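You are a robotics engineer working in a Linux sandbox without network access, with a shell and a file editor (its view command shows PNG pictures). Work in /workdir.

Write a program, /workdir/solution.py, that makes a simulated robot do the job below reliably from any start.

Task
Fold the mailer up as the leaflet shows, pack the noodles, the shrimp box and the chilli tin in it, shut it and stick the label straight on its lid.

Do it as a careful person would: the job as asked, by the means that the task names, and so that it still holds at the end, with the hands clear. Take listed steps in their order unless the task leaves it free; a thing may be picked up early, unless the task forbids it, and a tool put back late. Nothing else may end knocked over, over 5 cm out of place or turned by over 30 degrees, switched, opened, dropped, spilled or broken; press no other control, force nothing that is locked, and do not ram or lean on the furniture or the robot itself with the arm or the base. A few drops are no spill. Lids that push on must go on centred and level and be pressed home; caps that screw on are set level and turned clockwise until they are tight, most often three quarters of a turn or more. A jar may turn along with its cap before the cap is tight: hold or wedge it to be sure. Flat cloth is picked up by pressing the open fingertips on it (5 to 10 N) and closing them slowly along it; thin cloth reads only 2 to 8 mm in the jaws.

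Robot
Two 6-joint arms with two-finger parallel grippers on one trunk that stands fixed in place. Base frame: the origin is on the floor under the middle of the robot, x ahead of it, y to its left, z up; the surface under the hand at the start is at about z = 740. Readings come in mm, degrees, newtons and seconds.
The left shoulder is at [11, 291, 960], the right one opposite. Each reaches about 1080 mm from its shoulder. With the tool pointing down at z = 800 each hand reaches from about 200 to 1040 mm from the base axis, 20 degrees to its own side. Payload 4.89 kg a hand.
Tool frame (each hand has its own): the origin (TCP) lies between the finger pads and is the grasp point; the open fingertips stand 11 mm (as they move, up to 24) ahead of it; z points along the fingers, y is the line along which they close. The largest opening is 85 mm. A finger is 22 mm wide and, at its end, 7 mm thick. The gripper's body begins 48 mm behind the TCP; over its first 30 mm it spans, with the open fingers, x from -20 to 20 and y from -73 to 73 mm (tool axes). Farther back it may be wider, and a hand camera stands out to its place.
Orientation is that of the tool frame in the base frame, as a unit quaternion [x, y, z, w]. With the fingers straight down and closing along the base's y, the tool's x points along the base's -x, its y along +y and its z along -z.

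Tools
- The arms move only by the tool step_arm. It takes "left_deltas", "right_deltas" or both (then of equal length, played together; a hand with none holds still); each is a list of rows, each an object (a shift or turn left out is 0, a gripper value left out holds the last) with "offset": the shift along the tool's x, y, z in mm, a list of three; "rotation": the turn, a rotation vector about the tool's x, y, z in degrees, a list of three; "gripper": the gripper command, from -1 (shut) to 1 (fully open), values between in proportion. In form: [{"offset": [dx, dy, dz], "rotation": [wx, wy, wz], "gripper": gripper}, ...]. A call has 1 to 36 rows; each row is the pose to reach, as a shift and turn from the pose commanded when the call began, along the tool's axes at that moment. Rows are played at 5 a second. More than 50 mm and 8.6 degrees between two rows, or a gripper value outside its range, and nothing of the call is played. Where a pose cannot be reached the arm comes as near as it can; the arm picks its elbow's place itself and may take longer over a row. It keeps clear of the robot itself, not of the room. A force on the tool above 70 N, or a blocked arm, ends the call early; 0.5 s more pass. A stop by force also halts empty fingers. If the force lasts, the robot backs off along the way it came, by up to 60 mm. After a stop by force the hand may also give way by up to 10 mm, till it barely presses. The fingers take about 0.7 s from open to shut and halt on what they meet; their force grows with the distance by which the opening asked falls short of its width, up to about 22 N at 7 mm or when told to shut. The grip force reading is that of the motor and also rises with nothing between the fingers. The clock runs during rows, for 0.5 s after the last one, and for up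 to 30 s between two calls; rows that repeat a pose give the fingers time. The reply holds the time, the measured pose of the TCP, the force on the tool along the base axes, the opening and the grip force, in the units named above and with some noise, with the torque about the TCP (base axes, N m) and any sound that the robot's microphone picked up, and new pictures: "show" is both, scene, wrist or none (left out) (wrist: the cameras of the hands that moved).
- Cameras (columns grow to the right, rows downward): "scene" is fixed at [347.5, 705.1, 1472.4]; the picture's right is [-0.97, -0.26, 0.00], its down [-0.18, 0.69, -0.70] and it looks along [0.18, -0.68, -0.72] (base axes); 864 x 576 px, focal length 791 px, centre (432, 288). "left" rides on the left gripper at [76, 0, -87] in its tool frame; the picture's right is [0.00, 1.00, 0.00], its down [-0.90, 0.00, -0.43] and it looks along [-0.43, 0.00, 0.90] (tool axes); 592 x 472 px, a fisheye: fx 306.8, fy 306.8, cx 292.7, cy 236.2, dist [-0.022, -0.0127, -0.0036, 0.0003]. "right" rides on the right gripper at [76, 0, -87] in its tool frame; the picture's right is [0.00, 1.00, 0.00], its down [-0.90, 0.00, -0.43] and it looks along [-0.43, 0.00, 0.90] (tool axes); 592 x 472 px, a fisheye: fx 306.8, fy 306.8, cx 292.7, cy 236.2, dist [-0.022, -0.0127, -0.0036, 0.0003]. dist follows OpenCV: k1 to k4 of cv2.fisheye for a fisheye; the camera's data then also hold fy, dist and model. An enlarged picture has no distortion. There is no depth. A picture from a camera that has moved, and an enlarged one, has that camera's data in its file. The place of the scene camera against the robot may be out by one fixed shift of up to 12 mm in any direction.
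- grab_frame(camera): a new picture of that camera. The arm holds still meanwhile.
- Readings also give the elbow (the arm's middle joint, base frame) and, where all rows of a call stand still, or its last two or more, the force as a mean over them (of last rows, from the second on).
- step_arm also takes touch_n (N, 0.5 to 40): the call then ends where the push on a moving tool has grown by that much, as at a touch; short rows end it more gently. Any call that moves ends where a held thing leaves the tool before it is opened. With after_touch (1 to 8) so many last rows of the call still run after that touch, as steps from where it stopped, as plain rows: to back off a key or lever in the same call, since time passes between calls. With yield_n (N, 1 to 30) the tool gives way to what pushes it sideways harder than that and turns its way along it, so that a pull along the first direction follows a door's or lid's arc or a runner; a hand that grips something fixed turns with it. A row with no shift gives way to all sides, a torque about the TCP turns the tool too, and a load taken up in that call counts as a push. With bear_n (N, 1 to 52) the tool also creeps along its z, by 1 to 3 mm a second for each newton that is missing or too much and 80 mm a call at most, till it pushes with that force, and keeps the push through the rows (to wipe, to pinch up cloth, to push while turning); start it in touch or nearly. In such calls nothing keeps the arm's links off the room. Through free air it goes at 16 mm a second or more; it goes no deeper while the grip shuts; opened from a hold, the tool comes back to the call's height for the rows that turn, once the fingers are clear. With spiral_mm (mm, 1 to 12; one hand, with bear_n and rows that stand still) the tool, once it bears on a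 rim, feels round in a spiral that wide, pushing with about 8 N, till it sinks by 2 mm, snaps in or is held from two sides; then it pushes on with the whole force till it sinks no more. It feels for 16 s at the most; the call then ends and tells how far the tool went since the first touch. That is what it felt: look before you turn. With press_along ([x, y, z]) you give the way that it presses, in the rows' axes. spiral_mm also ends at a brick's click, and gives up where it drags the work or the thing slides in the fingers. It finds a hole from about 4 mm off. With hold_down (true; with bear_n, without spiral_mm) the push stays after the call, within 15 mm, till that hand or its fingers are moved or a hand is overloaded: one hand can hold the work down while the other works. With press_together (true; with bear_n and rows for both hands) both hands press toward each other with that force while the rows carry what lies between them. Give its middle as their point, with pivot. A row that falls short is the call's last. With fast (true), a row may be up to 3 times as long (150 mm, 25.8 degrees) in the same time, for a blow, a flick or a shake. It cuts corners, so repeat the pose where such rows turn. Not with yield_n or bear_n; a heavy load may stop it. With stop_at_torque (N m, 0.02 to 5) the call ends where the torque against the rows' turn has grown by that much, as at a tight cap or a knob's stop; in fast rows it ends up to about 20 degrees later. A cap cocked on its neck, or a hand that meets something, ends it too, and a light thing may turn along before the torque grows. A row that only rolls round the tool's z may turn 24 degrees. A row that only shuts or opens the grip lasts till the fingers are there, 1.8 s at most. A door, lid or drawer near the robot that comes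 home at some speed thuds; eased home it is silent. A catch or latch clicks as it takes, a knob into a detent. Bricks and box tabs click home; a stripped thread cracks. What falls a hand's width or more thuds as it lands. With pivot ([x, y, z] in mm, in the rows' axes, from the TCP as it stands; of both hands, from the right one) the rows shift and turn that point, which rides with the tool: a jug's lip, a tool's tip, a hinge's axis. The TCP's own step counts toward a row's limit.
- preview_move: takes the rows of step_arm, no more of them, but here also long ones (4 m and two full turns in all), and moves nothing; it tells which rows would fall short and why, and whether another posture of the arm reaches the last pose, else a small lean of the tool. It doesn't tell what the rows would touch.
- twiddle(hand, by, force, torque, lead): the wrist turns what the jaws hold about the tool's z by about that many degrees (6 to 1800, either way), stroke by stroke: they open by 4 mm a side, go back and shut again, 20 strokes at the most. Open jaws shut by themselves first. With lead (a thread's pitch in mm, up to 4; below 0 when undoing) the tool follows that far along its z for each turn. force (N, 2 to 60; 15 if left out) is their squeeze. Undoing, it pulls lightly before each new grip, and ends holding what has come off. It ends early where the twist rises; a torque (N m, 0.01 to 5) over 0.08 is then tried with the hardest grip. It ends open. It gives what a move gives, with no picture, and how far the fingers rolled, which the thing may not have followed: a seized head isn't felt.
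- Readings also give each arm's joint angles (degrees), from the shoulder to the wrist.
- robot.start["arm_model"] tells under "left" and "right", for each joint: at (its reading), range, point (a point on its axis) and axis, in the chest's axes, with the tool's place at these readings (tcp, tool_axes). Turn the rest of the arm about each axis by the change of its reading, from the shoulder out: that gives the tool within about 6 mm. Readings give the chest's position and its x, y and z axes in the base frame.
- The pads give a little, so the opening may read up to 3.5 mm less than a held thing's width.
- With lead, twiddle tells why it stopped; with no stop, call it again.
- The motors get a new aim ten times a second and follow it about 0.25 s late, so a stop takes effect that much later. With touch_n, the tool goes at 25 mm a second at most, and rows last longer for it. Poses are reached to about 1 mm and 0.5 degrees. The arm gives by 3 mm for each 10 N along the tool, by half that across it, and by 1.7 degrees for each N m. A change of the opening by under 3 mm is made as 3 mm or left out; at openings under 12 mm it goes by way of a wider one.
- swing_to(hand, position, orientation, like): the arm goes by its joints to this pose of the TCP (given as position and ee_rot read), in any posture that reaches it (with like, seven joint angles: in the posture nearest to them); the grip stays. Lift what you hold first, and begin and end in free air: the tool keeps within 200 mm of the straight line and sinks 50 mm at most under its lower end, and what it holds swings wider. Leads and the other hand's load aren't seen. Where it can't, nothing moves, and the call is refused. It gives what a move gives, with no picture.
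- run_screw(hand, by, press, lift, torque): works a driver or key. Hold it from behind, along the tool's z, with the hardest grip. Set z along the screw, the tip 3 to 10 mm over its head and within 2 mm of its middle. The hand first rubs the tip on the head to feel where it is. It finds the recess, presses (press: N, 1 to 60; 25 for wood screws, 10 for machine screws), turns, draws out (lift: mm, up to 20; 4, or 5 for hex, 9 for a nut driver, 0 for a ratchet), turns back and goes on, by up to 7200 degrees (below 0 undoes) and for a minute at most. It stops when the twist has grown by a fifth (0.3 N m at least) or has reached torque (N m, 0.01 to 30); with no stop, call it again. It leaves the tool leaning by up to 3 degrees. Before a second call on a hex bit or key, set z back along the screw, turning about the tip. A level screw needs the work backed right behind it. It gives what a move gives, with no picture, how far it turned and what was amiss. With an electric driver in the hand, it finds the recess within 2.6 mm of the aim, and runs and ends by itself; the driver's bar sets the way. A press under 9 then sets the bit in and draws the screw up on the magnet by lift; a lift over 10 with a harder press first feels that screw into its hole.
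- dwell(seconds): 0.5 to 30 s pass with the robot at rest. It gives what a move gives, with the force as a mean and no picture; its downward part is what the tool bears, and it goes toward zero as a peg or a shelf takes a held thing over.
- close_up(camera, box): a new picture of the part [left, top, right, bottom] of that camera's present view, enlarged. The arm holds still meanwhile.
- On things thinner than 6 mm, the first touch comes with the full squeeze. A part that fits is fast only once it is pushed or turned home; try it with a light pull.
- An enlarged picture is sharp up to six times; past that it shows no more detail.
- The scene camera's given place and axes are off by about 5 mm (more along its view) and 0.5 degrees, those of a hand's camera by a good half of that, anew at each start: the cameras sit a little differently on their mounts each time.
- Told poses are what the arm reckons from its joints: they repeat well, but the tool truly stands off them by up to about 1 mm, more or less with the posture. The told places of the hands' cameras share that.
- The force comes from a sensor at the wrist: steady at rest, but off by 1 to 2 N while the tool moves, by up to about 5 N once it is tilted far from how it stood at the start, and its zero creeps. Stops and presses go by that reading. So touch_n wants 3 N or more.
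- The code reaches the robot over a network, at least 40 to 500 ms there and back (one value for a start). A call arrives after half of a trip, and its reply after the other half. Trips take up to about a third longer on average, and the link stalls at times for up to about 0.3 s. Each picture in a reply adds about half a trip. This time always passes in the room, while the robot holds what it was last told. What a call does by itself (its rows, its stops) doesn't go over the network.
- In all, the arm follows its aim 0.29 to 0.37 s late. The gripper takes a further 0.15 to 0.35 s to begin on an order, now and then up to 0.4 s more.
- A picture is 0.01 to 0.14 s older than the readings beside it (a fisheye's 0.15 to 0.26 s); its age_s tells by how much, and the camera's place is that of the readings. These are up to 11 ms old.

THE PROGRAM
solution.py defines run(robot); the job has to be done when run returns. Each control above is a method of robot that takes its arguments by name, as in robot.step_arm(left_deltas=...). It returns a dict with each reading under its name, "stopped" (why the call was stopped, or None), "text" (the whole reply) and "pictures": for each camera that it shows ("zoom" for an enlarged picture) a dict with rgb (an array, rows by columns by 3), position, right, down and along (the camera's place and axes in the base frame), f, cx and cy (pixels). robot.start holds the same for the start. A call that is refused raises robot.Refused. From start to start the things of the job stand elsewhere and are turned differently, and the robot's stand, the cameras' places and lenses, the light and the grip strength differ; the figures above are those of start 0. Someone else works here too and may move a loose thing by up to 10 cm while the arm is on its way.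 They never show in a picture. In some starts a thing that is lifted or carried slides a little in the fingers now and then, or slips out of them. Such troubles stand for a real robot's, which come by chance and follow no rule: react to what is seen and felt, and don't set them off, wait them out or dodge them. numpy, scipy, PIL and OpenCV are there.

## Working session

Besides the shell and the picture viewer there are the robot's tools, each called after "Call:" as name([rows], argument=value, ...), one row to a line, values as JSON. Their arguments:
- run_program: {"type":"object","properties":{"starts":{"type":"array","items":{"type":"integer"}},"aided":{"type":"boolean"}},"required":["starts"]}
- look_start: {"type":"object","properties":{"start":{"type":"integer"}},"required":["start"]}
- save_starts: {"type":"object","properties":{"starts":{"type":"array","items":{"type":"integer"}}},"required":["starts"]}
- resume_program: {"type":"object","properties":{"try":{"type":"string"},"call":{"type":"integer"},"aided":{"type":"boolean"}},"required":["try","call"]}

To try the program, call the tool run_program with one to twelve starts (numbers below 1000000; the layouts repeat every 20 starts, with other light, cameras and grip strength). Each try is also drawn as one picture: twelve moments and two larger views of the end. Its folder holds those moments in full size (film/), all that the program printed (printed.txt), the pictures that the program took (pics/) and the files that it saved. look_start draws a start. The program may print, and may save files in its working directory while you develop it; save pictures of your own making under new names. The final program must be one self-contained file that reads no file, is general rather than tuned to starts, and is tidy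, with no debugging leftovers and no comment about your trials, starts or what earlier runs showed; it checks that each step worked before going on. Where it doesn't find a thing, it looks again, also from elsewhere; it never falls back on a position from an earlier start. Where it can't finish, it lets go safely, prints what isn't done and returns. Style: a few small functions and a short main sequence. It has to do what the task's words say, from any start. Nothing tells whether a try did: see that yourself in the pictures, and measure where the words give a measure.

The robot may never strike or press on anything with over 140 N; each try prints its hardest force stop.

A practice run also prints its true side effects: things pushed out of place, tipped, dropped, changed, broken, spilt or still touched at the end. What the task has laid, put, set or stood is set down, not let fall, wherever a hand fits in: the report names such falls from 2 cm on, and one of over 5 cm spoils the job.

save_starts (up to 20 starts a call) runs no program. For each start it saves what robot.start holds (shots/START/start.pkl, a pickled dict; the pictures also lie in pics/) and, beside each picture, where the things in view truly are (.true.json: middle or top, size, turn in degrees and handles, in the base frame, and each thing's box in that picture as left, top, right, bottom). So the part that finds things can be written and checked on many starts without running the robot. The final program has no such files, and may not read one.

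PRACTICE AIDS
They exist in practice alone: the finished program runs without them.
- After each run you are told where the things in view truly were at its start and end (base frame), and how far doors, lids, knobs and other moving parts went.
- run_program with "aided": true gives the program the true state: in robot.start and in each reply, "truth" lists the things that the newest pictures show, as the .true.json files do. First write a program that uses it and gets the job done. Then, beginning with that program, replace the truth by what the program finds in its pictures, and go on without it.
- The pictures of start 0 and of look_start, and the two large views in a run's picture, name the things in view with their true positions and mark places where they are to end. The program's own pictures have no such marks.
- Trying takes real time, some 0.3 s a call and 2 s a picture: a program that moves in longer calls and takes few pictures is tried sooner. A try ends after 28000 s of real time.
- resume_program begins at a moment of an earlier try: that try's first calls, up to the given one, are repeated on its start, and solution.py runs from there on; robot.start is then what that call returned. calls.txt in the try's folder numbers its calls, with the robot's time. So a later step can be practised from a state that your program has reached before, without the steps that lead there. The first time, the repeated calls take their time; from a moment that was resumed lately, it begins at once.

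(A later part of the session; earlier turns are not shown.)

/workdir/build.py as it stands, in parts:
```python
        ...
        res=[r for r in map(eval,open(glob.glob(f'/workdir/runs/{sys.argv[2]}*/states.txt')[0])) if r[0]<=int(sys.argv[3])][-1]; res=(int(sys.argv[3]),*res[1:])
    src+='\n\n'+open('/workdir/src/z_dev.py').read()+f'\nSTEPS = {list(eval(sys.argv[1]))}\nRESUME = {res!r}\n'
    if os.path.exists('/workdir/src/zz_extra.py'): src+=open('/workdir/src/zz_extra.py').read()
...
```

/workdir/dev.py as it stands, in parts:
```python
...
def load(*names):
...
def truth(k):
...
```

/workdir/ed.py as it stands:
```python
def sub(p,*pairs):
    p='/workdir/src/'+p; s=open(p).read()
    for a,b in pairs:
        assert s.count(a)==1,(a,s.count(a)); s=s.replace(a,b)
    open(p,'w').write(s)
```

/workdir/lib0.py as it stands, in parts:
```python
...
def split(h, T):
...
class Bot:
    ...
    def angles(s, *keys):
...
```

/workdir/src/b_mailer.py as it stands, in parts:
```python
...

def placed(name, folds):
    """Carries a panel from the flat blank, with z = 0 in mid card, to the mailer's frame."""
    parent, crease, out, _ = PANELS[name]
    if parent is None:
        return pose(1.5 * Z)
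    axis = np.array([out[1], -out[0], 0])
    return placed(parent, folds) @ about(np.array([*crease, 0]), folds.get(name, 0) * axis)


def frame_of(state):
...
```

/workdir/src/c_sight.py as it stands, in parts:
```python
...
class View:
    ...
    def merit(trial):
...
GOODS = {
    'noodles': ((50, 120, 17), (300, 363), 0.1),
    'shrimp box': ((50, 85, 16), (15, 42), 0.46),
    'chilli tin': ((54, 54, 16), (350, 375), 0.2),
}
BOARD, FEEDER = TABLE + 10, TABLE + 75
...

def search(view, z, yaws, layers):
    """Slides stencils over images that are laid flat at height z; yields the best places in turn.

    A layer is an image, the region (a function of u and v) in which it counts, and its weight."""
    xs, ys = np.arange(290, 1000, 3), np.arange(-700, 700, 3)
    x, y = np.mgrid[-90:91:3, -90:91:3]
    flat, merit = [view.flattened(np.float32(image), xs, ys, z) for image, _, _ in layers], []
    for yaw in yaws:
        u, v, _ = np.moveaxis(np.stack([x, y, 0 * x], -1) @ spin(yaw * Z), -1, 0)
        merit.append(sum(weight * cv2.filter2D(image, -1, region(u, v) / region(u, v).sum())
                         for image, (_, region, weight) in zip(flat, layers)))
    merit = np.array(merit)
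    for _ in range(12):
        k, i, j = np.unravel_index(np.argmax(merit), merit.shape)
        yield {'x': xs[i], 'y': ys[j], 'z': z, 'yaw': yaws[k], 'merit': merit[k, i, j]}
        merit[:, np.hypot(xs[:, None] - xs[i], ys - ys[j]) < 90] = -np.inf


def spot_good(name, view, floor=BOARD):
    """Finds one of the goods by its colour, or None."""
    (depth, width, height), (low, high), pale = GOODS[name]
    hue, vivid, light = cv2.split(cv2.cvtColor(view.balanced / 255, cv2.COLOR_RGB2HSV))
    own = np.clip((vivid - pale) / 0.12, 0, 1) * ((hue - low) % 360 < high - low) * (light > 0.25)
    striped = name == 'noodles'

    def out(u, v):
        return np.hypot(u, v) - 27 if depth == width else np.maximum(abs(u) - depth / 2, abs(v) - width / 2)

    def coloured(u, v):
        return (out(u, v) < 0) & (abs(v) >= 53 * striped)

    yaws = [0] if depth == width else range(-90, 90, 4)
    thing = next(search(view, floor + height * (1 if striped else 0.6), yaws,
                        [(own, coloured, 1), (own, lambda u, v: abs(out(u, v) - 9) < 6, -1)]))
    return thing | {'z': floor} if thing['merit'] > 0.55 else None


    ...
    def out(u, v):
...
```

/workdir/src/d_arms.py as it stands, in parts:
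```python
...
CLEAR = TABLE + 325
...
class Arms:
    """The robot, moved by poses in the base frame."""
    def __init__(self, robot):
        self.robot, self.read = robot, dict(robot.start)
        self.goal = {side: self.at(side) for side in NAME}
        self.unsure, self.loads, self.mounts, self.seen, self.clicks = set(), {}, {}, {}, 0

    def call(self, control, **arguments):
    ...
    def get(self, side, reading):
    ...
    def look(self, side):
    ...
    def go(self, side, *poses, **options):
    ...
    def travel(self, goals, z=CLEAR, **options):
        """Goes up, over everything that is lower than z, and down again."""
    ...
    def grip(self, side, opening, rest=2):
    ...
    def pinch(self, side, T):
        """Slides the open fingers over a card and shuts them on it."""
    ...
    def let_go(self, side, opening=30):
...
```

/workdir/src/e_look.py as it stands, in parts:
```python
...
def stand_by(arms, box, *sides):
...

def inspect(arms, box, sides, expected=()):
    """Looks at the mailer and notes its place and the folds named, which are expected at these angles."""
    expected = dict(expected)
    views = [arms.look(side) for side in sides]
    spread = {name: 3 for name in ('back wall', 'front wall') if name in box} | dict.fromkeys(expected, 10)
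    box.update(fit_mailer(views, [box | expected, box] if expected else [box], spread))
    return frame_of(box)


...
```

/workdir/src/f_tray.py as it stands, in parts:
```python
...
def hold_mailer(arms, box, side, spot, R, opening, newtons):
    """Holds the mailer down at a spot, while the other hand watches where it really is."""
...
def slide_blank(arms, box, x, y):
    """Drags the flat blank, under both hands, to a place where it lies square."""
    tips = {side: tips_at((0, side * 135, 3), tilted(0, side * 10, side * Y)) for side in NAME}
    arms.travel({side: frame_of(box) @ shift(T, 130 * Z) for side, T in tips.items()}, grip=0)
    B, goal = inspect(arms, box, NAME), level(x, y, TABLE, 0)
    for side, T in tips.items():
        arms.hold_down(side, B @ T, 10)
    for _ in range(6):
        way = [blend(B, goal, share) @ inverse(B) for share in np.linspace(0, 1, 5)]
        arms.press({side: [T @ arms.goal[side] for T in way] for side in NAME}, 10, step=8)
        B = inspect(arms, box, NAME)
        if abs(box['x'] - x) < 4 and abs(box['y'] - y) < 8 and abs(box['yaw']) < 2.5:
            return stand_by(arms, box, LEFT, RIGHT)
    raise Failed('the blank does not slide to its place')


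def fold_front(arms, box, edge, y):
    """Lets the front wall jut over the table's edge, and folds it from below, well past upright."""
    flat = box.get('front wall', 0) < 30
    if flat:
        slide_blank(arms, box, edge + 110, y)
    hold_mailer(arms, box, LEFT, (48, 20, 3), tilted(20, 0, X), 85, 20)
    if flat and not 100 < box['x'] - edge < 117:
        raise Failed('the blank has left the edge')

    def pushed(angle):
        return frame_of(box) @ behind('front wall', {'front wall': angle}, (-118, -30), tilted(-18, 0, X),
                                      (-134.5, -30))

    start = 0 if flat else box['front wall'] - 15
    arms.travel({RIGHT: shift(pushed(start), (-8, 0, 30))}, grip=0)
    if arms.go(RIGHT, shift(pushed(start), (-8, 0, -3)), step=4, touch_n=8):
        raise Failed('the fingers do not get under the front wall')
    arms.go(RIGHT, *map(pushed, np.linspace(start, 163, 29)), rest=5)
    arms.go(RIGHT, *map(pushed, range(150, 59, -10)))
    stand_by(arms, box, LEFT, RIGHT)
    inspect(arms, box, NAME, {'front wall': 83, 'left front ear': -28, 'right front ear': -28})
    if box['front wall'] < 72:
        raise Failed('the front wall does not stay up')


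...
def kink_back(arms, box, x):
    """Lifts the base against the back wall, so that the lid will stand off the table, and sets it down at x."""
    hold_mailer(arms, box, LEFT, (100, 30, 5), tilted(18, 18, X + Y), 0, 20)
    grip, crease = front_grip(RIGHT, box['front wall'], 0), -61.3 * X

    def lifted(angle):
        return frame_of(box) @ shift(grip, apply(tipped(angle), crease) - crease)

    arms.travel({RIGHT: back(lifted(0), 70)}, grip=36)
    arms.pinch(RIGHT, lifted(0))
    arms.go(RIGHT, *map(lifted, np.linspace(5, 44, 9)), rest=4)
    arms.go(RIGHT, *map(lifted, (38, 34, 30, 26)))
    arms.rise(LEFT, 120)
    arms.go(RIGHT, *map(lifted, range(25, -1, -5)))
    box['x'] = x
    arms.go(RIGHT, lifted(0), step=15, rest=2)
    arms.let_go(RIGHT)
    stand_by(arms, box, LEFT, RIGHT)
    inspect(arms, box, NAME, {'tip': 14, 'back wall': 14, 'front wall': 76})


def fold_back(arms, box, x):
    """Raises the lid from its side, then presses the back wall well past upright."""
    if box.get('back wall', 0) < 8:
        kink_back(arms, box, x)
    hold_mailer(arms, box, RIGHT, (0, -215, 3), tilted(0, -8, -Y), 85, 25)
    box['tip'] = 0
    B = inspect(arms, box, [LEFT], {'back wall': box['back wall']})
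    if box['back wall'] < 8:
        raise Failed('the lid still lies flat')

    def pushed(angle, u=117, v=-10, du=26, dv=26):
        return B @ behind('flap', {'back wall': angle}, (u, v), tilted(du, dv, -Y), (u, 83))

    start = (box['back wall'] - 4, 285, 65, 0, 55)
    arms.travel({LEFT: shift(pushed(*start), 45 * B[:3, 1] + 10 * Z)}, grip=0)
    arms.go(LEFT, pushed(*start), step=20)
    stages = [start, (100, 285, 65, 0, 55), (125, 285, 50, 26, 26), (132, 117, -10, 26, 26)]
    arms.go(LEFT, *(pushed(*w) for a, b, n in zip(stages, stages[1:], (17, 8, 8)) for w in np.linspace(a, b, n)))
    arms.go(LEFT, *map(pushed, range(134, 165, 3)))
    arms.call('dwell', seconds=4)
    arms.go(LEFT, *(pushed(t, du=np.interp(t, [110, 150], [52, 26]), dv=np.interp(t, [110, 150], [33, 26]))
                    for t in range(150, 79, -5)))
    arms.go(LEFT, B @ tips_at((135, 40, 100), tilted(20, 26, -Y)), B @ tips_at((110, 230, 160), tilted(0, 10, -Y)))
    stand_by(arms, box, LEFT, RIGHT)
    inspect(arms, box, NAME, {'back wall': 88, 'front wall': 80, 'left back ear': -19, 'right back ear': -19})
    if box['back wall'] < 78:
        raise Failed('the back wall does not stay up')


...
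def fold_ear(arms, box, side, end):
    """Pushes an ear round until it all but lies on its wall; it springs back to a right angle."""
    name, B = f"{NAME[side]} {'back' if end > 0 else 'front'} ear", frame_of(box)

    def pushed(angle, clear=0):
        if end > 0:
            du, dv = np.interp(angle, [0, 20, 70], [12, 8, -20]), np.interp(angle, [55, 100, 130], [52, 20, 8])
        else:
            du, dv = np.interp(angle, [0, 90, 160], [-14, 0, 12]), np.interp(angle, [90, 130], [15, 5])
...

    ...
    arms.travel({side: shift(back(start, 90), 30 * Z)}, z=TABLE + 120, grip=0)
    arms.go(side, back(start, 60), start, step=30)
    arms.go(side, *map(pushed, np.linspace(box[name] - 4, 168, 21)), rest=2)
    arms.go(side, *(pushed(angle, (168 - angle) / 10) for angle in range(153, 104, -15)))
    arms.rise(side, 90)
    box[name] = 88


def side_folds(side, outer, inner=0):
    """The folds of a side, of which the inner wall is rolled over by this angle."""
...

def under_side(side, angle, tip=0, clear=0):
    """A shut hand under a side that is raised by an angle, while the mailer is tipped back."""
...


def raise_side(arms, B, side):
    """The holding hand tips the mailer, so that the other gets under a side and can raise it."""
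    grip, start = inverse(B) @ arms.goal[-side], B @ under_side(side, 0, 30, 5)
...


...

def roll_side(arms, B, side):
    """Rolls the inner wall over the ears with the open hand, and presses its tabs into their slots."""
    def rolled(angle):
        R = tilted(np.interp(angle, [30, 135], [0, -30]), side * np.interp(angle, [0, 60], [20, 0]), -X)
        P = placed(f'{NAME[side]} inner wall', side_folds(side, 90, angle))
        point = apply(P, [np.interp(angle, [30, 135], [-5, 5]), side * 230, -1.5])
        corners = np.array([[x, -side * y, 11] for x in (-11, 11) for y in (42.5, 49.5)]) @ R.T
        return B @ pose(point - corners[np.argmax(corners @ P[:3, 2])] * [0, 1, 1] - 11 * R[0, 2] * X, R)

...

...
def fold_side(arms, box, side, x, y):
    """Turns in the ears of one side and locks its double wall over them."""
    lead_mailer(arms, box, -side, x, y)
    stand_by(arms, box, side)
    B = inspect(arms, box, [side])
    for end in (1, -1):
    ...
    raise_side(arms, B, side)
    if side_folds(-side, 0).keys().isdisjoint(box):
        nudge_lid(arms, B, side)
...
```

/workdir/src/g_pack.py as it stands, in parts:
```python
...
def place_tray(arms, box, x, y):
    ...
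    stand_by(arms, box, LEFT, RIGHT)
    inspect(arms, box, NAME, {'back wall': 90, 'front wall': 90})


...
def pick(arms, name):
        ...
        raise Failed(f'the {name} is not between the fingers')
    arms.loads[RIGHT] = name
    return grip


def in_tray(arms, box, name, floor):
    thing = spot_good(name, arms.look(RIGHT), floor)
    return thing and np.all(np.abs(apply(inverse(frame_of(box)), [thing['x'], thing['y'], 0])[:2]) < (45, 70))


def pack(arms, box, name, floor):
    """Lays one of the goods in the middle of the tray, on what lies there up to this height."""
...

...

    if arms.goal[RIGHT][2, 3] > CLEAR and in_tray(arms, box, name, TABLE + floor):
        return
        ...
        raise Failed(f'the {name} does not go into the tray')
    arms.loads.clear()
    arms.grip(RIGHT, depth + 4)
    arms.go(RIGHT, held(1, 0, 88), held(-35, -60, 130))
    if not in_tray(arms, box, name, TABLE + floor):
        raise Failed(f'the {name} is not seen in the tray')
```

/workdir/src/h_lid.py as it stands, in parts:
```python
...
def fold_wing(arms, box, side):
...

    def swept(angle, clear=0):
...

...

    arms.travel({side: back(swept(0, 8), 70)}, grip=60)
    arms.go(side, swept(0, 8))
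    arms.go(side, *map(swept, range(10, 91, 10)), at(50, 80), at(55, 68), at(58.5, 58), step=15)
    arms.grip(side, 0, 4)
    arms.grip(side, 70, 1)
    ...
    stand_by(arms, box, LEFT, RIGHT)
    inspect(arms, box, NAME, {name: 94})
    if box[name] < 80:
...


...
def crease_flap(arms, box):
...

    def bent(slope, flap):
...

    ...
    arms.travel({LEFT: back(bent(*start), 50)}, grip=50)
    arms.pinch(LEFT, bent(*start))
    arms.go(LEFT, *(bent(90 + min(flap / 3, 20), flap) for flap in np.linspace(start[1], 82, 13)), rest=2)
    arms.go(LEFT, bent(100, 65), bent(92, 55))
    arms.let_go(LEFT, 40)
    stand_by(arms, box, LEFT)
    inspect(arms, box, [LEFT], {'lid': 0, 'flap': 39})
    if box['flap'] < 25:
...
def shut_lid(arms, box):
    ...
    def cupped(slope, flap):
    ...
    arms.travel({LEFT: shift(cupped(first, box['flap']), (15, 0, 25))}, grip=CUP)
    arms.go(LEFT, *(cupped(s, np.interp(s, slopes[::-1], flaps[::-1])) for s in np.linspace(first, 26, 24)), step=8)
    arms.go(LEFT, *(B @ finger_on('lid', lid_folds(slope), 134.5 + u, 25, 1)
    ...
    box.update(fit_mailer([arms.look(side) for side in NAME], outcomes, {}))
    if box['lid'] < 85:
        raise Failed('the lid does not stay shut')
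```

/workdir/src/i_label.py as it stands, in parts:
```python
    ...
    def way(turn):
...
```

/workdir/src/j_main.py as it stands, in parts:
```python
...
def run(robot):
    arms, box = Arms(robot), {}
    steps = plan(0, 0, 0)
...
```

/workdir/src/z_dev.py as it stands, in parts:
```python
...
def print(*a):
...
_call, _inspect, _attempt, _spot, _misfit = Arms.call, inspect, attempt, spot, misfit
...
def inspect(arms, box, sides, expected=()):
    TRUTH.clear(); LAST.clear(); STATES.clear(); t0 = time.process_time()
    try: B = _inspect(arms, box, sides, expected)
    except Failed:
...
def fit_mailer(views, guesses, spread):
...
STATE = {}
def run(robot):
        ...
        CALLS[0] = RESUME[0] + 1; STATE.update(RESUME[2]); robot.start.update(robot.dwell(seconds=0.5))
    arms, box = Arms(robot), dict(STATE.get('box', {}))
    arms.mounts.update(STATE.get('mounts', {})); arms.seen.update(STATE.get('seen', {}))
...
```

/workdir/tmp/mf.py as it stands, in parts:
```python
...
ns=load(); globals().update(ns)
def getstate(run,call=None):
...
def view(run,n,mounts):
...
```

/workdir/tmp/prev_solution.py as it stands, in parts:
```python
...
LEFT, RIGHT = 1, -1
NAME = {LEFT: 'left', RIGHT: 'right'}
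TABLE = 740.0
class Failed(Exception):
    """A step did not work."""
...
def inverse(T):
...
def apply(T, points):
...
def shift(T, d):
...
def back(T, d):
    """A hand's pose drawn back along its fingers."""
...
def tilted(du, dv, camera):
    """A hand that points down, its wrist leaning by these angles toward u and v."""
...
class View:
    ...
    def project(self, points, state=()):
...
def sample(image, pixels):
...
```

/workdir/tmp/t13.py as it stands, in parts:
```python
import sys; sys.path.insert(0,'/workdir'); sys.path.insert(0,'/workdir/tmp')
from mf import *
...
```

Call:
resume_program(try="073_start27", call=30, aided=true)

```text
start 27: the program ran to its end; ended at 74 s after 27 calls; force stops 0; side effects: kit box is still touched; kit box front is still touched; picture: runs/076_start27/film.png
truly, at the start (base frame, mm): mailer middle [502.0, 59.0, 741.0], turned -68.0 degrees; noodles middle [682.0, -315.0, 758.0], turned -79.0 degrees; mailer inside top [506.0, 60.0, 743.0], turned -68.0 degrees; shrimp box middle [594.0, -323.0, 758.0], turned -84.0 degrees; chilli tin middle [508.0, -342.0, 758.0], turned -81.0 degrees; label middle [620.0, 395.0, 815.0], turned -96.0 degrees; mailer left back ear middle [547.0, 208.0, 741.0], turned to 0.0 degrees (shut 90.0, open 0.0); mailer left outer wall middle [453.0, 184.0, 741.0], turned to 0.0 degrees (shut 90.0, open 0.0); mailer left wall top middle [438.0, 221.0, 741.0], turned to 0.0 degrees (shut 90.0, open 0.0); mailer left inner wall middle [424.0, 258.0, 741.0], turned to 0.0 degrees (shut 90.0, open 0.0); goods board middle [595.0, -328.0, 745.0], turned -81.0 degrees; mailer left lid wing middle [641.0, 237.0, 741.0], turned to 0.0 degrees (shut 90.0, open 0.0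); mailer back wall middle [594.0, 95.0, 741.0], turned to -0.0 degrees (shut 90.0, open 0.0); mailer left front ear middle [367.0, 137.0, 741.0], turned to -0.0 degrees (shut 90.0, open 0.0); mailer lid middle [683.0, 130.0, 741.0], turned to -0.0 degrees (shut 90.0, open 0.0); label feeder middle [656.0, 391.0, 777.0], turned -96.0 degrees
truly, at the end (base frame, mm): mailer middle [496.0, 56.0, 742.0], turned -88.0 degrees; mailer inside top [500.0, 56.0, 743.0], turned -88.0 degrees; label middle [620.0, 395.0, 815.0], turned -96.0 degrees; mailer front wall middle [468.0, 55.0, 755.0], turned to 158.1 degrees (shut 90.0, open 0.0); mailer back wall middle [594.0, 59.0, 741.0], turned to 0.0 degrees (shut 90.0, open 0.0); mailer right front ear middle [461.0, -51.0, 778.0], turned to -66.7 degrees (shut 90.0, open 0.0); mailer left back ear middle [588.0, 182.0, 742.0], turned to 0.0 degrees (shut 90.0, open 0.0); mailer right outer wall middle [500.0, -79.0, 742.0], turned to 0.1 degrees (shut 90.0, open 0.0); mailer left front ear middle [454.0, 160.0, 778.0], turned to -66.7 degrees (shut 90.0, open 0.0); mailer left outer wall middle [491.0, 191.0, 742.0], turned to 0.1 degrees (shut 90.0, open 0.0); mailer lid middle [690.0, 62.0, 742.0], turned to 0.0 degrees (shut 90.0, open 0.0); mailer right back ear middle [596.0, -63.0, 742.0], turned to 0.0 degrees (shut 90.0, open 0.0); mailer right wall top middle [501.0, -119.0, 742.0], turned to 0.1 degrees (shut 90.0, open 0.0); mailer left wall top middle [490.0, 231.0, 742.0], turned to 0.1 degrees (shut 90.0, open 0.0); mailer left lid wing middle [686.0, 177.0, 742.0], turned to 0.0 degrees (shut 90.0, open 0.0); mailer right inner wall middle [503.0, -158.0, 742.0], turned to -0.0 degrees (shut 90.0, open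 0.0)
truly, parts that move: mailer left back ear turns from 90 (shut) to 0 (open) degrees: 0 at the start, 0 to 0 on the way, 0 at the end; mailer left outer wall turns from 90 (shut) to 0 (open) degrees: 0 at the start, 0 to 1.5 on the way, 0.1 at the end; mailer left wall top turns from 90 (shut) to 0 (open) degrees: 0 at the start, 0 to 0.1 on the way, 0.1 at the end; mailer left inner wall turns from 90 (shut) to 0 (open) degrees: 0 at the start, 0 to 0 on the way, -0 at the end; mailer left lid wing turns from 90 (shut) to 0 (open) degrees: 0 at the start, 0 to 0 on the way, 0 at the end; mailer back wall turns from 90 (shut) to 0 (open) degrees: -0 at the start, -0 to 7.7 on the way, 0 at the end; mailer left front ear turns from 90 (shut) to 0 (open) degrees: -0 at the start, -66.7 to -0 on the way, -66.7 at the end; mailer lid turns from 90 (shut) to 0 (open) degrees: -0 at the start, -0 to -0 on the way, 0 at the end
   0 l [43.2 20.6 -5.9] [-5.9  2.  19. ] r [-148.1  -30.1  -22.3] [0.4 0.  0.1] g=86,0
      [([491.0, 56.0, 742.0], -88.0)]
   29 l [45.7 20.3 -5.7] [ 1.7  1.3 18.8] r [-134.9  -30.9   16.8] [-10.2  -3.1  -0.1] g=86,0 FW=7.0
      [([494.0, 56.0, 750.0], -88.0)]
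   64 l [47.8 20.8 -5.8] [ 5.2  3.1 20.1] r [-101.2  -30.1   47.9] [-4.1 -0.1  0.4] g=86,0 FW=54.1
      [([496.0, 56.0, 746.0], -88.0)]
   87 l [47.8 20.8 -5.8] [ 5.2  3.  20.1] r [-77.  -30.2  58.4] [-4.   0.9 -0.5] g=86,0 FW=75.9
      [([496.0, 56.0, 747.0], -88.0)]
   105 l [47.8 20.7 -5.8] [ 5.1  2.8 20.5] r [-58.3 -30.1  59.5] [-3.5 -0.6 -0.3] g=86,0 FW=96.6
      [([496.0, 56.0, 747.0], -88.0)]
   122 l [47.8 20.7 -5.8] [ 5.1  3.1 20.2] r [-38.9 -30.3  54. ] [-4.   0.6  0. ] g=86,0 FW=118.7
      [([496.0, 56.0, 747.0], -88.0)]
   134 l [47.6 20.7 -6. ] [ 4.9  2.7 19.8] r [-27.3 -30.1  47.6] [-2.1  0.5  0.7] g=86,0 FW=131.1
      [([496.0, 56.0, 743.0], -88.0)]
   146 l [47.5 20.6 -6. ] [ 4.6  2.4 19.5] r [-20.4 -30.   38.7] [-8.6 -0.7  3.4] g=86,0 FW=141.3 LFE=-12.6 RFE=-12.6
      [([496.0, 56.0, 742.0], -88.0)]
   163 l [47.7 20.6 -6. ] [ 5.3  2.2 19.1] r [-11.9 -30.1  26.9] [-13.3  -3.5  13.6] g=86,0 FW=157.6 LFE=-64.9 RFE=-64.9
      [([496.0, 56.0, 742.0], -88.0)]
end call 57 t 73.7
```

```bash
cd /workdir
cat > tmp/e1.py <<'E'
import sys; sys.path.insert(0, '/workdir')
from ed import sub
sub('b_mailer.py', ("""def placed(name, folds):""", '''class Mailer(dict):
    """The mailer's place and the angles of its folds. Its aims are those of the folds under way."""
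    aims = {}


def placed(name, folds):'''))
sub('e_look.py', ('''def inspect(arms, box, sides, expected=()):
    """Looks at the mailer and notes its place and the folds named, which are expected at these angles."""
    expected = dict(expected)
    views = [arms.look(side) for side in sides]
    spread = {name: 3 for name in ('back wall', 'front wall') if name in box} | dict.fromkeys(expected, 10)
    box.update(fit_mailer(views, [box | expected, box] if expected else [box], spread))
    return frame_of(box)
''', '''def inspect(arms, box, sides):
    """Looks at the mailer, and notes its place and how far the folds under way have come."""
    views = [arms.look(side) for side in sides]
    spread = {name: 3 for name in ('back wall', 'front wall') if name in box} | dict.fromkeys(box.aims, 10)
    guesses = [box | {name: aim + lack * (box.get(name, 0) - aim) for name, aim in box.aims.items()}
               for lack in ((0, 1, 0.5) if box.aims else (0,))]
    box.update(fit_mailer(views, guesses, spread))
    box.aims = {}
    return frame_of(box)
'''))
sub('f_tray.py',
("hold_mailer(arms, box, LEFT, (48, 20, 3), tilted(20, 0, X), 85, 20)", "hold_mailer(arms, box, LEFT, (22, 30, 8), tilted(28, 0, X), 85, 40)"),
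("""    arms.go(RIGHT, *map(pushed, np.linspace(start, 163, 29)), rest=5)
""", """    box.aims = {'front wall': 83, 'left front ear': -28, 'right front ear': -28}
    arms.go(RIGHT, *map(pushed, np.linspace(start, 163, 29)), rest=5)
"""),
("inspect(arms, box, NAME, {'front wall': 83, 'left front ear': -28, 'right front ear': -28})", "inspect(arms, box, NAME)"),
("""    arms.pinch(RIGHT, lifted(0))
""", """    arms.pinch(RIGHT, lifted(0))
    box.aims = {'tip': 14, 'back wall': 14, 'front wall': 76}
"""),
("inspect(arms, box, NAME, {'tip': 14, 'back wall': 14, 'front wall': 76})", "inspect(arms, box, NAME)"),
("""    box['tip'] = 0
    B = inspect(arms, box, [LEFT], {'back wall': box['back wall']})
""", """    box['tip'], box.aims = 0, {'back wall': box['back wall']}
    B = inspect(arms, box, [LEFT])
"""),
("""    start = (box['back wall'] - 4, 285, 65, 0, 55)
    arms.travel({LEFT: shift(pushed(*start), 45 * B[:3, 1] + 10 * Z)}, grip=0)
    arms.go(LEFT, pushed(*start), step=20)
    stages = [start, (100, 285, 65, 0, 55), (125, 285, 50, 26, 26), (132, 117, -10, 26, 26)]
    arms.go(LEFT, *(pushed(*w) for a, b, n in zip(stages, stages[1:], (17, 8, 8)) for w in np.linspace(a, b, n)))
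""", """    stages = [(angle, 285, np.interp(angle, [10, 22, 65, 100], [65, 35, 35, 65]), 0, 55)
              for angle in np.linspace(box['back wall'] - 4, 100, 19)]
    for goal in ((125, 285, 50, 26, 26), (132, 117, -10, 26, 26)):
        stages += list(np.linspace(stages[-1], goal, 8)[1:])
    arms.travel({LEFT: shift(pushed(*stages[0]), 50 * B[:3, 1] + 10 * Z)}, grip=0)
    arms.go(LEFT, pushed(*stages[0]), step=20)
    box.aims = {'back wall': 88, 'front wall': 80, 'left back ear': -19, 'right back ear': -19}
    arms.go(LEFT, *(pushed(*stage) for stage in stages))
"""),
("inspect(arms, box, NAME, {'back wall': 88, 'front wall': 80, 'left back ear': -19, 'right back ear': -19})", "inspect(arms, box, NAME)"),
("""    arms.go(side, back(start, 60), start, step=30)
    arms.go(side, *map(pushed, np.linspace(box[name] - 4, 168, 21)), rest=2)
""", """    arms.go(side, back(start, 60), start, step=30)
    box.aims = {name: 88}
    arms.go(side, *map(pushed, np.linspace(box[name] - 4, 168, 21)), rest=2)
"""),
("    box[name] = 88\n", "    box.update(box.aims)\n"),
("""    raise_side(arms, B, side)
    if side_folds""", """    box.aims = side_folds(side, 45)
    raise_side(arms, B, side)
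    if side_folds"""),
("""    roll_side(arms, B, side)
    arms.let_go(-side)
    stand_by(arms, box, LEFT, RIGHT)
    box.update(side_folds(side, 90, 180))
    inspect(arms, box, NAME, {'back wall': 89, 'front wall': 90})
""", """    roll_side(arms, B, side)
    box.update(side_folds(side, 90, 180))
    box.aims = {'back wall': 89, 'front wall': 90}
    arms.let_go(-side)
    stand_by(arms, box, LEFT, RIGHT)
    inspect(arms, box, NAME)
"""),
('''    """Turns in the ears of one side and locks its double wall over them."""
''', '''    """Turns in the ears of one side and locks its double wall over them."""
    if is_locked(box, side):
        return
'''),
("if side_folds(-side, 0).keys().isdisjoint(box):", "if not is_locked(box, -side):"),
('''def under_side(''', '''def is_locked(box, side):
    return box.get(f'{NAME[side]} inner wall') == 90


def under_side('''),
)
sub('g_pack.py', ("inspect(arms, box, NAME, {'back wall': 90, 'front wall': 90})", "inspect(arms, box, NAME)"))
sub('h_lid.py',
("""    arms.go(side, swept(0, 8))
""", """    arms.go(side, swept(0, 8))
    box.aims = {name: 94}
"""),
("inspect(arms, box, NAME, {name: 94})", "inspect(arms, box, NAME)"),
("""    arms.pinch(LEFT, bent(*start))
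""", """    arms.pinch(LEFT, bent(*start))
    box.aims = {'lid': 0, 'flap': 39}
"""),
("inspect(arms, box, [LEFT], {'lid': 0, 'flap': 39})", "inspect(arms, box, [LEFT])"),
("""    arms.go(LEFT, *(cupped(s,""", """    box.aims = {'lid': 55, 'flap': 50}
    arms.go(LEFT, *(cupped(s,"""),
("""    if box['lid'] < 85:""", """    box.aims = {}
    if box['lid'] < 85:"""),
)
sub('j_main.py', ("arms, box = Arms(robot), {}", "arms, box = Arms(robot), Mailer()"))
sub('z_dev.py', ("def inspect(arms, box, sides, expected=()):\n", "def inspect(arms, box, sides):\n    expected = dict(box.aims)\n"),
    ("_inspect(arms, box, sides, expected)", "_inspect(arms, box, sides)"),
    ("dict(STATE.get('box', {}))", "Mailer(STATE.get('box', {}))"))
E
python tmp/e1.py; ls tmp/*.py | tr '\n' ' '; cat tmp/t13.py | head -40; cat vis.py | head -30
```

```text
tmp/e1.py tmp/lay.py tmp/mf.py tmp/mkprev.py tmp/o.py tmp/prev_solution.py tmp/sel.py tmp/t1.py tmp/t10.py tmp/t11.py tmp/t12.py tmp/t13.py tmp/t2.py tmp/t20.py tmp/t21.py tmp/t22.py tmp/t3.py tmp/t4.py tmp/t5.py tmp/t6.py tmp/t7.py tmp/t8.py tmp/t9.py import sys; sys.path.insert(0,'/workdir'); sys.path.insert(0,'/workdir/tmp')
from mf import *
def closeviews(run):
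    out=[]
    for f in sorted(glob.glob(f'/workdir/runs/{run}/pics/*right.json')):
        p=json.load(open(f))['position']
        if 950<p[2]<1010 and p[1]<-380: out.append(int(os.path.basename(f)[:3]))
    return out
RUNS=[(os.path.basename(d),int(d.split('start')[1])%20) for d in sorted(glob.glob('/workdir/runs/069*')+glob.glob('/workdir/runs/072*'))]
if __name__=='__main__':
  src=open('/workdir/src/c_sight.py').read().replace('> 0.55','> -1'); exec(src,ns); ims=[]
  for run,k in RUNS:
    S=getstate(run); T=truth(k); out=[run]
    for n in closeviews(run):
        v=view(run,n,S['mounts']); c=v.told[:3,3]
        name=min(GOODS,key=lambda g:np.hypot(*(apply(inverse(level(*T[g]['centre'],(T[g]['yaw']+180)%180-90 if g!='chilli tin' else 0)),c)[:2]-(0,-186))))
        r=ns['spot_good'](name,v); t=T[name]['centre']
        out+=[f"{n} {name[:3]} {r['merit']:.2f} [{r['x']-t[0]:.0f} {r['y']-t[1]:.0f}]"]
        if r['merit']<0.65:
            a=v.flattened(v.balanced,t[0]+np.arange(-50,50,.6),t[1]+np.arange(-80,80,.6),766); hue,vivid,light=cv2.split(cv2.cvtColor(a/255,cv2.COLOR_RGB2HSV)); _,(lo,hi),pale=GOODS[name]
            own=np.clip((vivid-pale)/.12,0,1)*((hue-lo)%360<hi-lo)
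            ims.append(np.uint8(np.clip(np.vstack([a[:,:,::-1],np.dstack([own*255]*3)]),0,255)))
    print(*out)
  ims+=[ims[0]*0]*(-len(ims)%5)
  cv2.imwrite('/workdir/tmp/o.png',np.vstack([np.hstack(ims[i:i+5]) for i in range(0,len(ims),5)]))
import numpy as np, cv2, json
def load(path):
    p=json.load(open(path.replace('.png','.json')))
    p={k:(np.array(v) if isinstance(v,list) else v) for k,v in p.items()}
    p['rgb']=cv2.imread(path)[:,:,::-1].copy()
    return p
def project(p,X):
    X=np.asarray(X,float); d=X-p['position']
    x,y,z=d@p['right'],d@p['down'],d@p['along']
    if p.get('model')=='fisheye':
        r=np.hypot(x,y)+1e-9; th=np.arctan2(r,z); k=p['dist']
        td=th*(1+k[0]*th**2+k[1]*th**4+k[2]*th**6+k[3]*th**8)
        return np.stack([p['cx']+p['f']*td*x/r,p['cy']+p['fy']*td*y/r],-1)
    z=np.where(z>1,z,1e-3)
    return np.stack([p['cx']+p['f']*x/z,p['cy']+p['f']*y/z],-1)
def ortho(p,c,yaw,us,vs,z,res):
    u=np.arange(us[1],us[0],-res); v=np.arange(vs[1],vs[0],-res)
    U,V=np.meshgrid(u,v,indexing='ij'); a=np.radians(yaw)
    X=np.stack([c[0]+U*np.cos(a)-V*np.sin(a),c[1]+U*np.sin(a)+V*np.cos(a),np.full(U.shape,z)],-1)
    m=project(p,X).astype(np.float32)
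    return cv2.remap(p['rgb'],m[...,0],m[...,1],cv2.INTER_CUBIC)
def grid(im,us,vs,res,step=20):
    im=im.copy()
    for u in range(int(np.ceil(us[0]/step))*step,int(us[1]),step):
        y=int(round((us[1]-u)/res)); ov=im.copy(); cv2.line(ov,(0,y),(im.shape[1],y),(255,255,255),1); im=cv2.addWeighted(ov,.25,im,.75,0); cv2.putText(im,str(u),(0,y),0,.4,(0,0,255),1)
    for v in range(int(np.ceil(vs[0]/step))*step,int(vs[1]),step):
        x=int(round((vs[1]-v)/res)); ov=im.copy(); cv2.line(ov,(x,0),(x,im.shape[0]),(255,255,255),1); im=cv2.addWeighted(ov,.25,im,.75,0); cv2.putText(im,str(v),(x,12),0,.4,(0,0,255),1)
    return im
```

```bash
cd /workdir && cat tmp/mf.py; cat tmp/t12.py | head -30; head -c 900 runs/073_start23/pics/243_right.json
```

```text
"mf.py run pic state-expr : overlay of the misfit"
import sys; sys.path.insert(0,'/workdir')
from dev import *
ns=load(); globals().update(ns)
def getstate(run,call=None):
    rs=[eval(l) for l in open(glob.glob(f'/workdir/runs/{run}*/states.txt')[0])]
    return [r for r in rs if call is None or r[0]<=call][-1][2]
def view(run,n,mounts):
    f=glob.glob(f'/workdir/runs/{run}*/pics/{n:03d}_*.png')[0]
    return View(1 if 'left' in f else -1,vis.load(f),mounts)
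def overlay(v,st):
    im=draw(ns,v,st,1); c=silhouette(v,st); near=np.ones((5,5))
    im[cv2.erode(c,near)*v.wood>0]=(0,0,255); im[(1-cv2.dilate(c,near))*v.green>0]=(255,0,0); return im
if __name__=='__main__':
    run=sys.argv[1]; ims=[]
    for n in eval(sys.argv[2]):
        S=getstate(run,eval(sys.argv[4]) if len(sys.argv)>4 else None); v=view(run,n,S['mounts']); st={**S['box'],**eval(sys.argv[3])}
        ims+=[v.lens['rgb'][:,:,::-1],overlay(v,st)]; print(misfit([v],st))
    cv2.imwrite('/workdir/tmp/o.png',np.vstack([np.hstack(ims[i:i+2]) for i in range(0,len(ims),2)]))
import sys; sys.path.insert(0,'/workdir'); sys.path.insert(0,'/workdir/tmp')
from mf import *
ns['MERIT']=-1
for run,k,L in (('063_start17',17,((203,0,750),(214,0,743),(216,1,750),(225,1,760),(227,2,750),(236,2,776))),('059_start3',3,((239,0,750),(250,0,743),(255,1,750),(264,1,760),(270,2,750),(278,2,776)))):
    S=getstate(run); T=truth(k)
    for n,i,z in L:
        name=list(GOODS)[i]; r=spot_good(name,view(run,n,S['mounts']),z); c=T[name]['centre'] if z==750 else (S['box']['x'],S['box']['y'])
        print(run,n,name,round(r['merit'],2),np.array([r['x']-c[0],r['y']-c[1],(r['yaw']-(T[name]['yaw']+90)*(z==750)+90)%180-90]))
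S=getstate('063_start17'); st={**S['box'],'right wing':94}
for n in (246,247,249,250):
    try: print(n,misfit([view('063_start17',n,S['mounts'])],st))
    except IndexError: pass
{"position": [459.3, -162.8, 983.3], "right": [-0.9993, -0.0038, -0.0359], "down": [-0.019, 0.9019, 0.4316], "along": [0.0307, 0.432, -0.9013], "f": 306.8, "cx": 292.7, "cy": 236.2, "fy": 306.8, "dist": [-0.022, -0.0127, -0.0036, 0.0003], "model": "fisheye", "age_s": 0.223}
```

```bash
cd /workdir && cat > tmp/e2.py <<'E'
import sys; sys.path.insert(0, '/workdir')
from ed import sub
sub('c_sight.py',
('''def spot_good(name, view, floor=BOARD):
    """Finds one of the goods by its colour, or None."""
    (depth, width, height), (low, high), pale = GOODS[name]
''', '''def spot_good(name, view, floor=BOARD, glare=0):
    """Finds one of the goods by its colour, which glare may have paled by a share, or None."""
    (depth, width, height), (low, high), pale = GOODS[name]
'''), ("(vivid - pale) / 0.12", "(vivid / (1 - glare) - pale) / 0.12"))
E
python tmp/e2.py; cat > tmp/t30.py <<'E'
import sys; sys.path.insert(0,'/workdir'); sys.path.insert(0,'/workdir/tmp')
from mf import *
exec(open('/workdir/src/c_sight.py').read().replace('> 0.55','> -1'),ns)
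for d in sorted(glob.glob('/workdir/runs/07[23]*')):
    run=os.path.basename(d); S=getstate(run)
    if 'left inner wall' not in S['box']: continue
    B=frame_of(S['box']); k=0; out=[]
    for f in sorted(glob.glob(d+'/pics/*right.json')):
        p=apply(inverse(B),json.load(open(f))['position']); n=int(os.path.basename(f)[:3])
        if abs(p[0]+39)<15 and abs(p[1]+136)<15 and 200<p[2]<300 and k<3:
            v=view(run,n,S['mounts']); o=[]
            for name,z in list(zip(GOODS,(3,20,36)))[k:]:
                r=ns['spot_good'](name,v,TABLE+z,0.5); q=apply(inverse(B),[r['x'],r['y'],0])
                o.append(f"{name[0]}{r['merit']:.2f}"+('*' if abs(q[0])<45 and abs(q[1])<70 else ''))
            out.append(' '.join(o)); k+=1
    print(run,' | '.join(out))
S=getstate('073_start23'); B=frame_of(S['box'])
for n in (253,262,280,288):
    v=view('073_start23',n,S['mounts'])
    for name,z in zip(GOODS,(3,20,36)):
        r=ns['spot_good'](name,v,TABLE+z,0.5); print(n,name,round(r['merit'],2),apply(inverse(B),[r['x'],r['y'],0]).round(),end='; ')
    print()
E
python tmp/t30.py
```

```text
072_start11 n0.82* s0.67 c0.27* | s0.86* c0.08 | c0.98*
072_start13 n0.90* s0.69 c0.13* | s0.83* c0.08 | c0.96*
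072_start17 n0.85* s0.86 c0.19* | s0.89* c0.10 | c0.95*
072_start18 n0.86* s0.63 c0.25* | s0.88* c0.05 | c0.93*
072_start5 n0.87* s0.86 c0.25* | s0.87 c0.08* | c0.90*
072_start8 n0.89* s0.68 c0.11* | s0.86* c0.05 | c0.97*
073_start22 n0.90* s0.73 c0.25* | s0.91* c0.07* | c0.91*
073_start23 n0.78* s0.71 c0.03* | s0.72 c0.07
073_start24 n0.84* s0.63 c0.26* | s0.86* c0.07 | c0.89*
073_start29 n0.87* s0.80 c0.13* | s0.85* c0.05* | c0.88*
253 noodles 0.47 [   2. -113. -740.]; 253 shrimp box 0.64 [  28. -251. -740.]; 253 chilli tin 0.09 [  -1.  -77. -740.]; 
262 noodles 0.47 [  -1.   -2. -740.]; 262 shrimp box 0.66 [ 395.   -0. -740.]; 262 chilli tin 0.09 [   2.  -71. -740.]; 
280 noodles 0.47 [   2.   -2. -740.]; 280 shrimp box 0.71 [ 355.  675. -740.]; 280 chilli tin 0.07 [ 309.  543. -740.]; 
288 noodles 0.48 [   2.   -2. -740.]; 288 shrimp box 0.62 [ -80. -305. -740.]; 288 chilli tin 0.06 [  -1.  -80. -740.]; 
```

```bash
cd /workdir && cat > tmp/e3.py <<'E'
import sys; sys.path.insert(0, '/workdir')
from ed import sub
sub('c_sight.py',
('''def search(view, z, yaws, layers):''', '''def search(view, z, yaws, layers, near=None):'''),
('''    merit = np.array(merit)
''', '''    merit = np.array(merit)
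    if near:
        merit[:, np.hypot(xs[:, None] - near['x'], ys - near['y']) > 70] = -np.inf
'''),
('''def spot_good(name, view, floor=BOARD, glare=0):
    """Finds one of the goods by its colour, which glare may have paled by a share, or None."""
''', '''def spot_good(name, view, floor=BOARD, tray=None):
    """Finds one of the goods by its colour, or None. In a tray, where there is no wood, it may look paler."""
'''), ("(vivid / (1 - glare) - pale) / 0.12", "(vivid - pale * (0.5 if tray else 1)) / 0.12"),
("""    thing = next(search(view, floor + height * (1 if striped else 0.6), yaws,
                        [(own, coloured, 1), (own, lambda u, v: abs(out(u, v) - 9) < 6, -1)]))
""", """    layers = [(own, coloured, 1), (own, lambda u, v: abs(out(u, v) - 9) < 6, -1)]
    thing = next(search(view, floor + height * (1 if striped else 0.6), yaws, layers, tray))
"""))
E
python tmp/e3.py; sed -i "s/TABLE+z,0.5)/TABLE+z,S['box'])/" tmp/t30.py; python tmp/t30.py
```

```text
072_start11 n0.82* s0.12 c0.21* | s0.88* c0.08* | c0.98*
072_start13 n0.90* s0.13 c0.09* | s0.86* c0.07* | c0.96*
072_start17 n0.85* s0.16* c0.16* | s0.90* c0.10* | c0.95*
072_start18 n0.86* s0.18* c0.19* | s0.89* c0.05* | c0.93*
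072_start5 n0.87* s0.17* c0.19* | s0.84* c0.08* | c0.90*
072_start8 n0.89* s0.23 c0.11* | s0.84* c0.05* | c0.97*
073_start22 n0.90* s0.20* c0.22* | s0.91* c0.07* | c0.91*
073_start23 n0.78* s0.29* c0.03* | s0.50* c0.06*
073_start24 n0.84* s0.22* c0.19* | s0.86* c0.07* | c0.89*
073_start29 n0.87* s0.17 c0.08* | s0.85* c0.05* | c0.88*
253 noodles 0.42 [   2.    1. -740.]; 253 shrimp box 0.21 [  -1.  -26. -740.]; 253 chilli tin 0.08 [  -1.  -68. -740.]; 
262 noodles 0.47 [  -1.   -2. -740.]; 262 shrimp box 0.18 [ -64.  -11. -740.]; 262 chilli tin 0.08 [   2.  -68. -740.]; 
280 noodles 0.47 [   2.   -2. -740.]; 280 shrimp box 0.19 [ -64.  -26. -740.]; 280 chilli tin 0.07 [  -1.  -68. -740.]; 
288 noodles 0.48 [   2.   -2. -740.]; 288 shrimp box 0.24 [ -61.   34. -740.]; 288 chilli tin 0.06 [  -1.  -68. -740.]; 
```

```bash
cd /workdir && cat > tmp/t31.py <<'E'
import sys; sys.path.insert(0,'/workdir'); sys.path.insert(0,'/workdir/tmp')
from mf import *
S=getstate('073_start23'); B=frame_of(S['box'])
for n in (231,243,253,262,280):
    v=view('073_start23',n,S['mounts'])
    P=apply(B,np.array([[(u,w,36) for u in range(-20,21,2)] for w in range(-35,36,2)]))
    a=sample(v.balanced,v.project(P)); raw=sample(v.rgb,v.project(P)); h=cv2.cvtColor(a/255,cv2.COLOR_RGB2HSV).reshape(-1,3)
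    print(n,np.median(raw.reshape(-1,3),0),np.median(v.rgb[v.wood>0],0),np.percentile(h,[20,50,80],axis=0).round(2).tolist())
E
python tmp/t31.py
```

```text
231 [254.3 253.8 254. ] [156.8 125.9  95.4] [[72.36, 0.04, 1.31], [91.29, 0.04, 1.36], [93.24, 0.05, 1.37]]
243 [254.1 227.3 169. ] [213.7 169.4 118.2] [[41.32, 0.2, 1.0], [44.62, 0.3, 1.0], [50.54, 0.34, 1.0]]
253 [254.  234.6 186. ] [235.8 189.8 133.3] [[42.43, 0.18, 0.91], [43.98, 0.25, 0.91], [46.88, 0.29, 0.91]]
262 [253.9 232.9 175.6] [234.6 186.8 130.3] [[44.0, 0.18, 0.91], [47.7, 0.27, 0.92], [55.94, 0.32, 0.92]]
280 [254.1 235.3 186.2] [235.9 189.6 133. ] [[43.3, 0.17, 0.9], [45.08, 0.24, 0.91], [49.04, 0.28, 0.91]]
```

```bash
cd /workdir && python - <<'E'
from ed import sub
sub('c_sight.py', ("(15, 42), 0.46)", "(15, 58), 0.46)"), ("pale * (0.5 if tray else 1)", "pale * (0.3 if tray else 1)"))
E
python tmp/t30.py; python tmp/t11.py 2>&1 | tail -25
```

```text
072_start11 n0.82* s0.26* c0.27* | s0.80* c0.08* | c0.98*
072_start13 n0.90* s0.33* c0.15* | s0.79* c0.08* | c0.96*
072_start17 n0.85* s0.21* c0.18* | s0.83* c0.10* | c0.95*
072_start18 n0.86* s0.34* c0.24* | s0.85* c0.05* | c0.93*
072_start5 n0.87* s0.29* c0.26* | s0.82* c0.08* | c0.90*
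072_start8 n0.89* s0.28 c0.11* | s0.81* c0.05* | c0.97*
073_start22 n0.90* s0.25* c0.24* | s0.89* c0.07* | c0.91*
073_start23 n0.78* s0.55* c0.04* | s0.62* c0.07*
073_start24 n0.84* s0.34* c0.26* | s0.84* c0.07* | c0.89*
073_start29 n0.87* s0.26* c0.16* | s0.84* c0.05* | c0.88*
253 noodles 0.43 [   2.    1. -740.]; 253 shrimp box 0.69 [  -1.   -2. -740.]; 253 chilli tin 0.09 [  -1.  -68. -740.]; 
262 noodles 0.47 [  -1.   -2. -740.]; 262 shrimp box 0.73 [  -1.    4. -740.]; 262 chilli tin 0.09 [   2.  -68. -740.]; 
280 noodles 0.47 [   2.   -2. -740.]; 280 shrimp box 0.67 [  -1.   -2. -740.]; 280 chilli tin 0.08 [  -1.  -68. -740.]; 
288 noodles 0.48 [   2.   -2. -740.]; 288 shrimp box 0.37 [   8.   28. -740.]; 288 chilli tin 0.06 [  -1.  -68. -740.]; 
Traceback (most recent call last):
  File "/workdir/tmp/t11.py", line 12, in <module>
    T,V=t7.views(k); rep(f'{k:2d}',V[-1],T,t7.spot_good)
                     ~~~^^^^^^^^^^^^^^^^^^^^^^^^^^^^^^^^
  File "/workdir/tmp/t11.py", line 9, in rep
    out+=[n[:3],f"{r['merit']:.2f}",f"[{r['x']-t['centre'][0]:4.0f} {r['y']-t['centre'][1]:4.0f} {(r['yaw']-t['yaw'])%180-90 if n!='chilli tin' else 0:3.0f}]"]
                   ~^^^^^^^^^
TypeError: 'NoneType' object is not subscriptable
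```

```bash
cd /workdir && python - <<'E'
from ed import sub
sub('g_pack.py',
('''    arms.loads[RIGHT] = name
    return grip
''', '''    arms.loads[RIGHT] = name
    arms.lifted.add(name)
    return grip
'''),
('''def in_tray(arms, box, name, floor):
    thing = spot_good(name, arms.look(RIGHT), floor)
    return thing and np.all(np.abs(apply(inverse(frame_of(box)), [thing['x'], thing['y'], 0])[:2]) < (45, 70))


''', ''),
("if arms.goal[RIGHT][2, 3] > CLEAR and in_tray(arms, box, name, TABLE + floor):", "if name in arms.lifted and spot_good(name, arms.look(RIGHT), TABLE + floor, box):"),
('''    arms.loads.clear()
    arms.grip(RIGHT, depth + 4)
''', '''    arms.loads.clear()
    if abs(arms.get(RIGHT, 'grip_width') - depth) > 4:
        raise Failed(f'the fingers have lost their hold on the {name}')
    arms.grip(RIGHT, depth + 4)
'''),
('''    if not in_tray(arms, box, name, TABLE + floor):
        raise Failed(f'the {name} is not seen in the tray')
''', ''))
sub('d_arms.py', ("        self.unsure, self.loads, self.mounts, self.seen, self.clicks = set(), {}, {}, {}, 0\n",
 "        self.unsure, self.lifted, self.clicks = set(), set(), 0\n        self.loads, self.mounts, self.seen = {}, {}, {}\n"))
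E
cat > tmp/t32.py <<'E'
import sys; sys.path.insert(0,'/workdir'); sys.path.insert(0,'/workdir/tmp')
from mf import *
for d in sorted(glob.glob('/workdir/runs/07[23]*')):
    run=os.path.basename(d); S=getstate(run); T=truth(int(run.split('start')[1])%20); v=view(run,3,S['mounts']); o=[]
    for name in GOODS:
        r=spot_good(name,v); t=T[name]['centre']; o.append(r and f"{r['merit']:.2f} [{r['x']-t[0]:.0f} {r['y']-t[1]:.0f}]")
    print(run,*o)
E
python tmp/t32.py; rm src/zz_extra.py; cat > src/zz_extra.py <<'E'
LOUD = True
E
python build.py '[0,1]'
```

```text
072_start11 0.93 [-1 -1] 0.84 [0 -1] 0.91 [0 0]
072_start13 None 0.86 [1 -2] 0.84 [1 -1]
072_start17 0.98 [4 -1] 0.96 [4 -1] 0.91 [5 -2]
072_start18 0.97 [0 -1] 0.95 [2 0] 0.95 [2 -2]
072_start5 0.98 [-1 0] 0.96 [0 0] 0.97 [1 -2]
072_start8 0.97 [1 -2] 0.94 [1 -2] 0.99 [-1 -1]
073_start21 0.78 [0 0] 0.83 [1 1] 0.91 [1 0]
073_start22 0.98 [0 -2] 0.94 [3 -2] 0.90 [-1 -3]
073_start23 0.87 [0 3] None 0.89 [-1 -1]
073_start24 0.95 [-2 1] 0.94 [-2 -1] 0.99 [-1 0]
073_start27 0.96 [-2 -1] 0.85 [-1 -2] 0.91 [1 -1]
073_start29 0.67 [2 0] 0.76 [3 0] 0.88 [4 -2]
1346 lines
```

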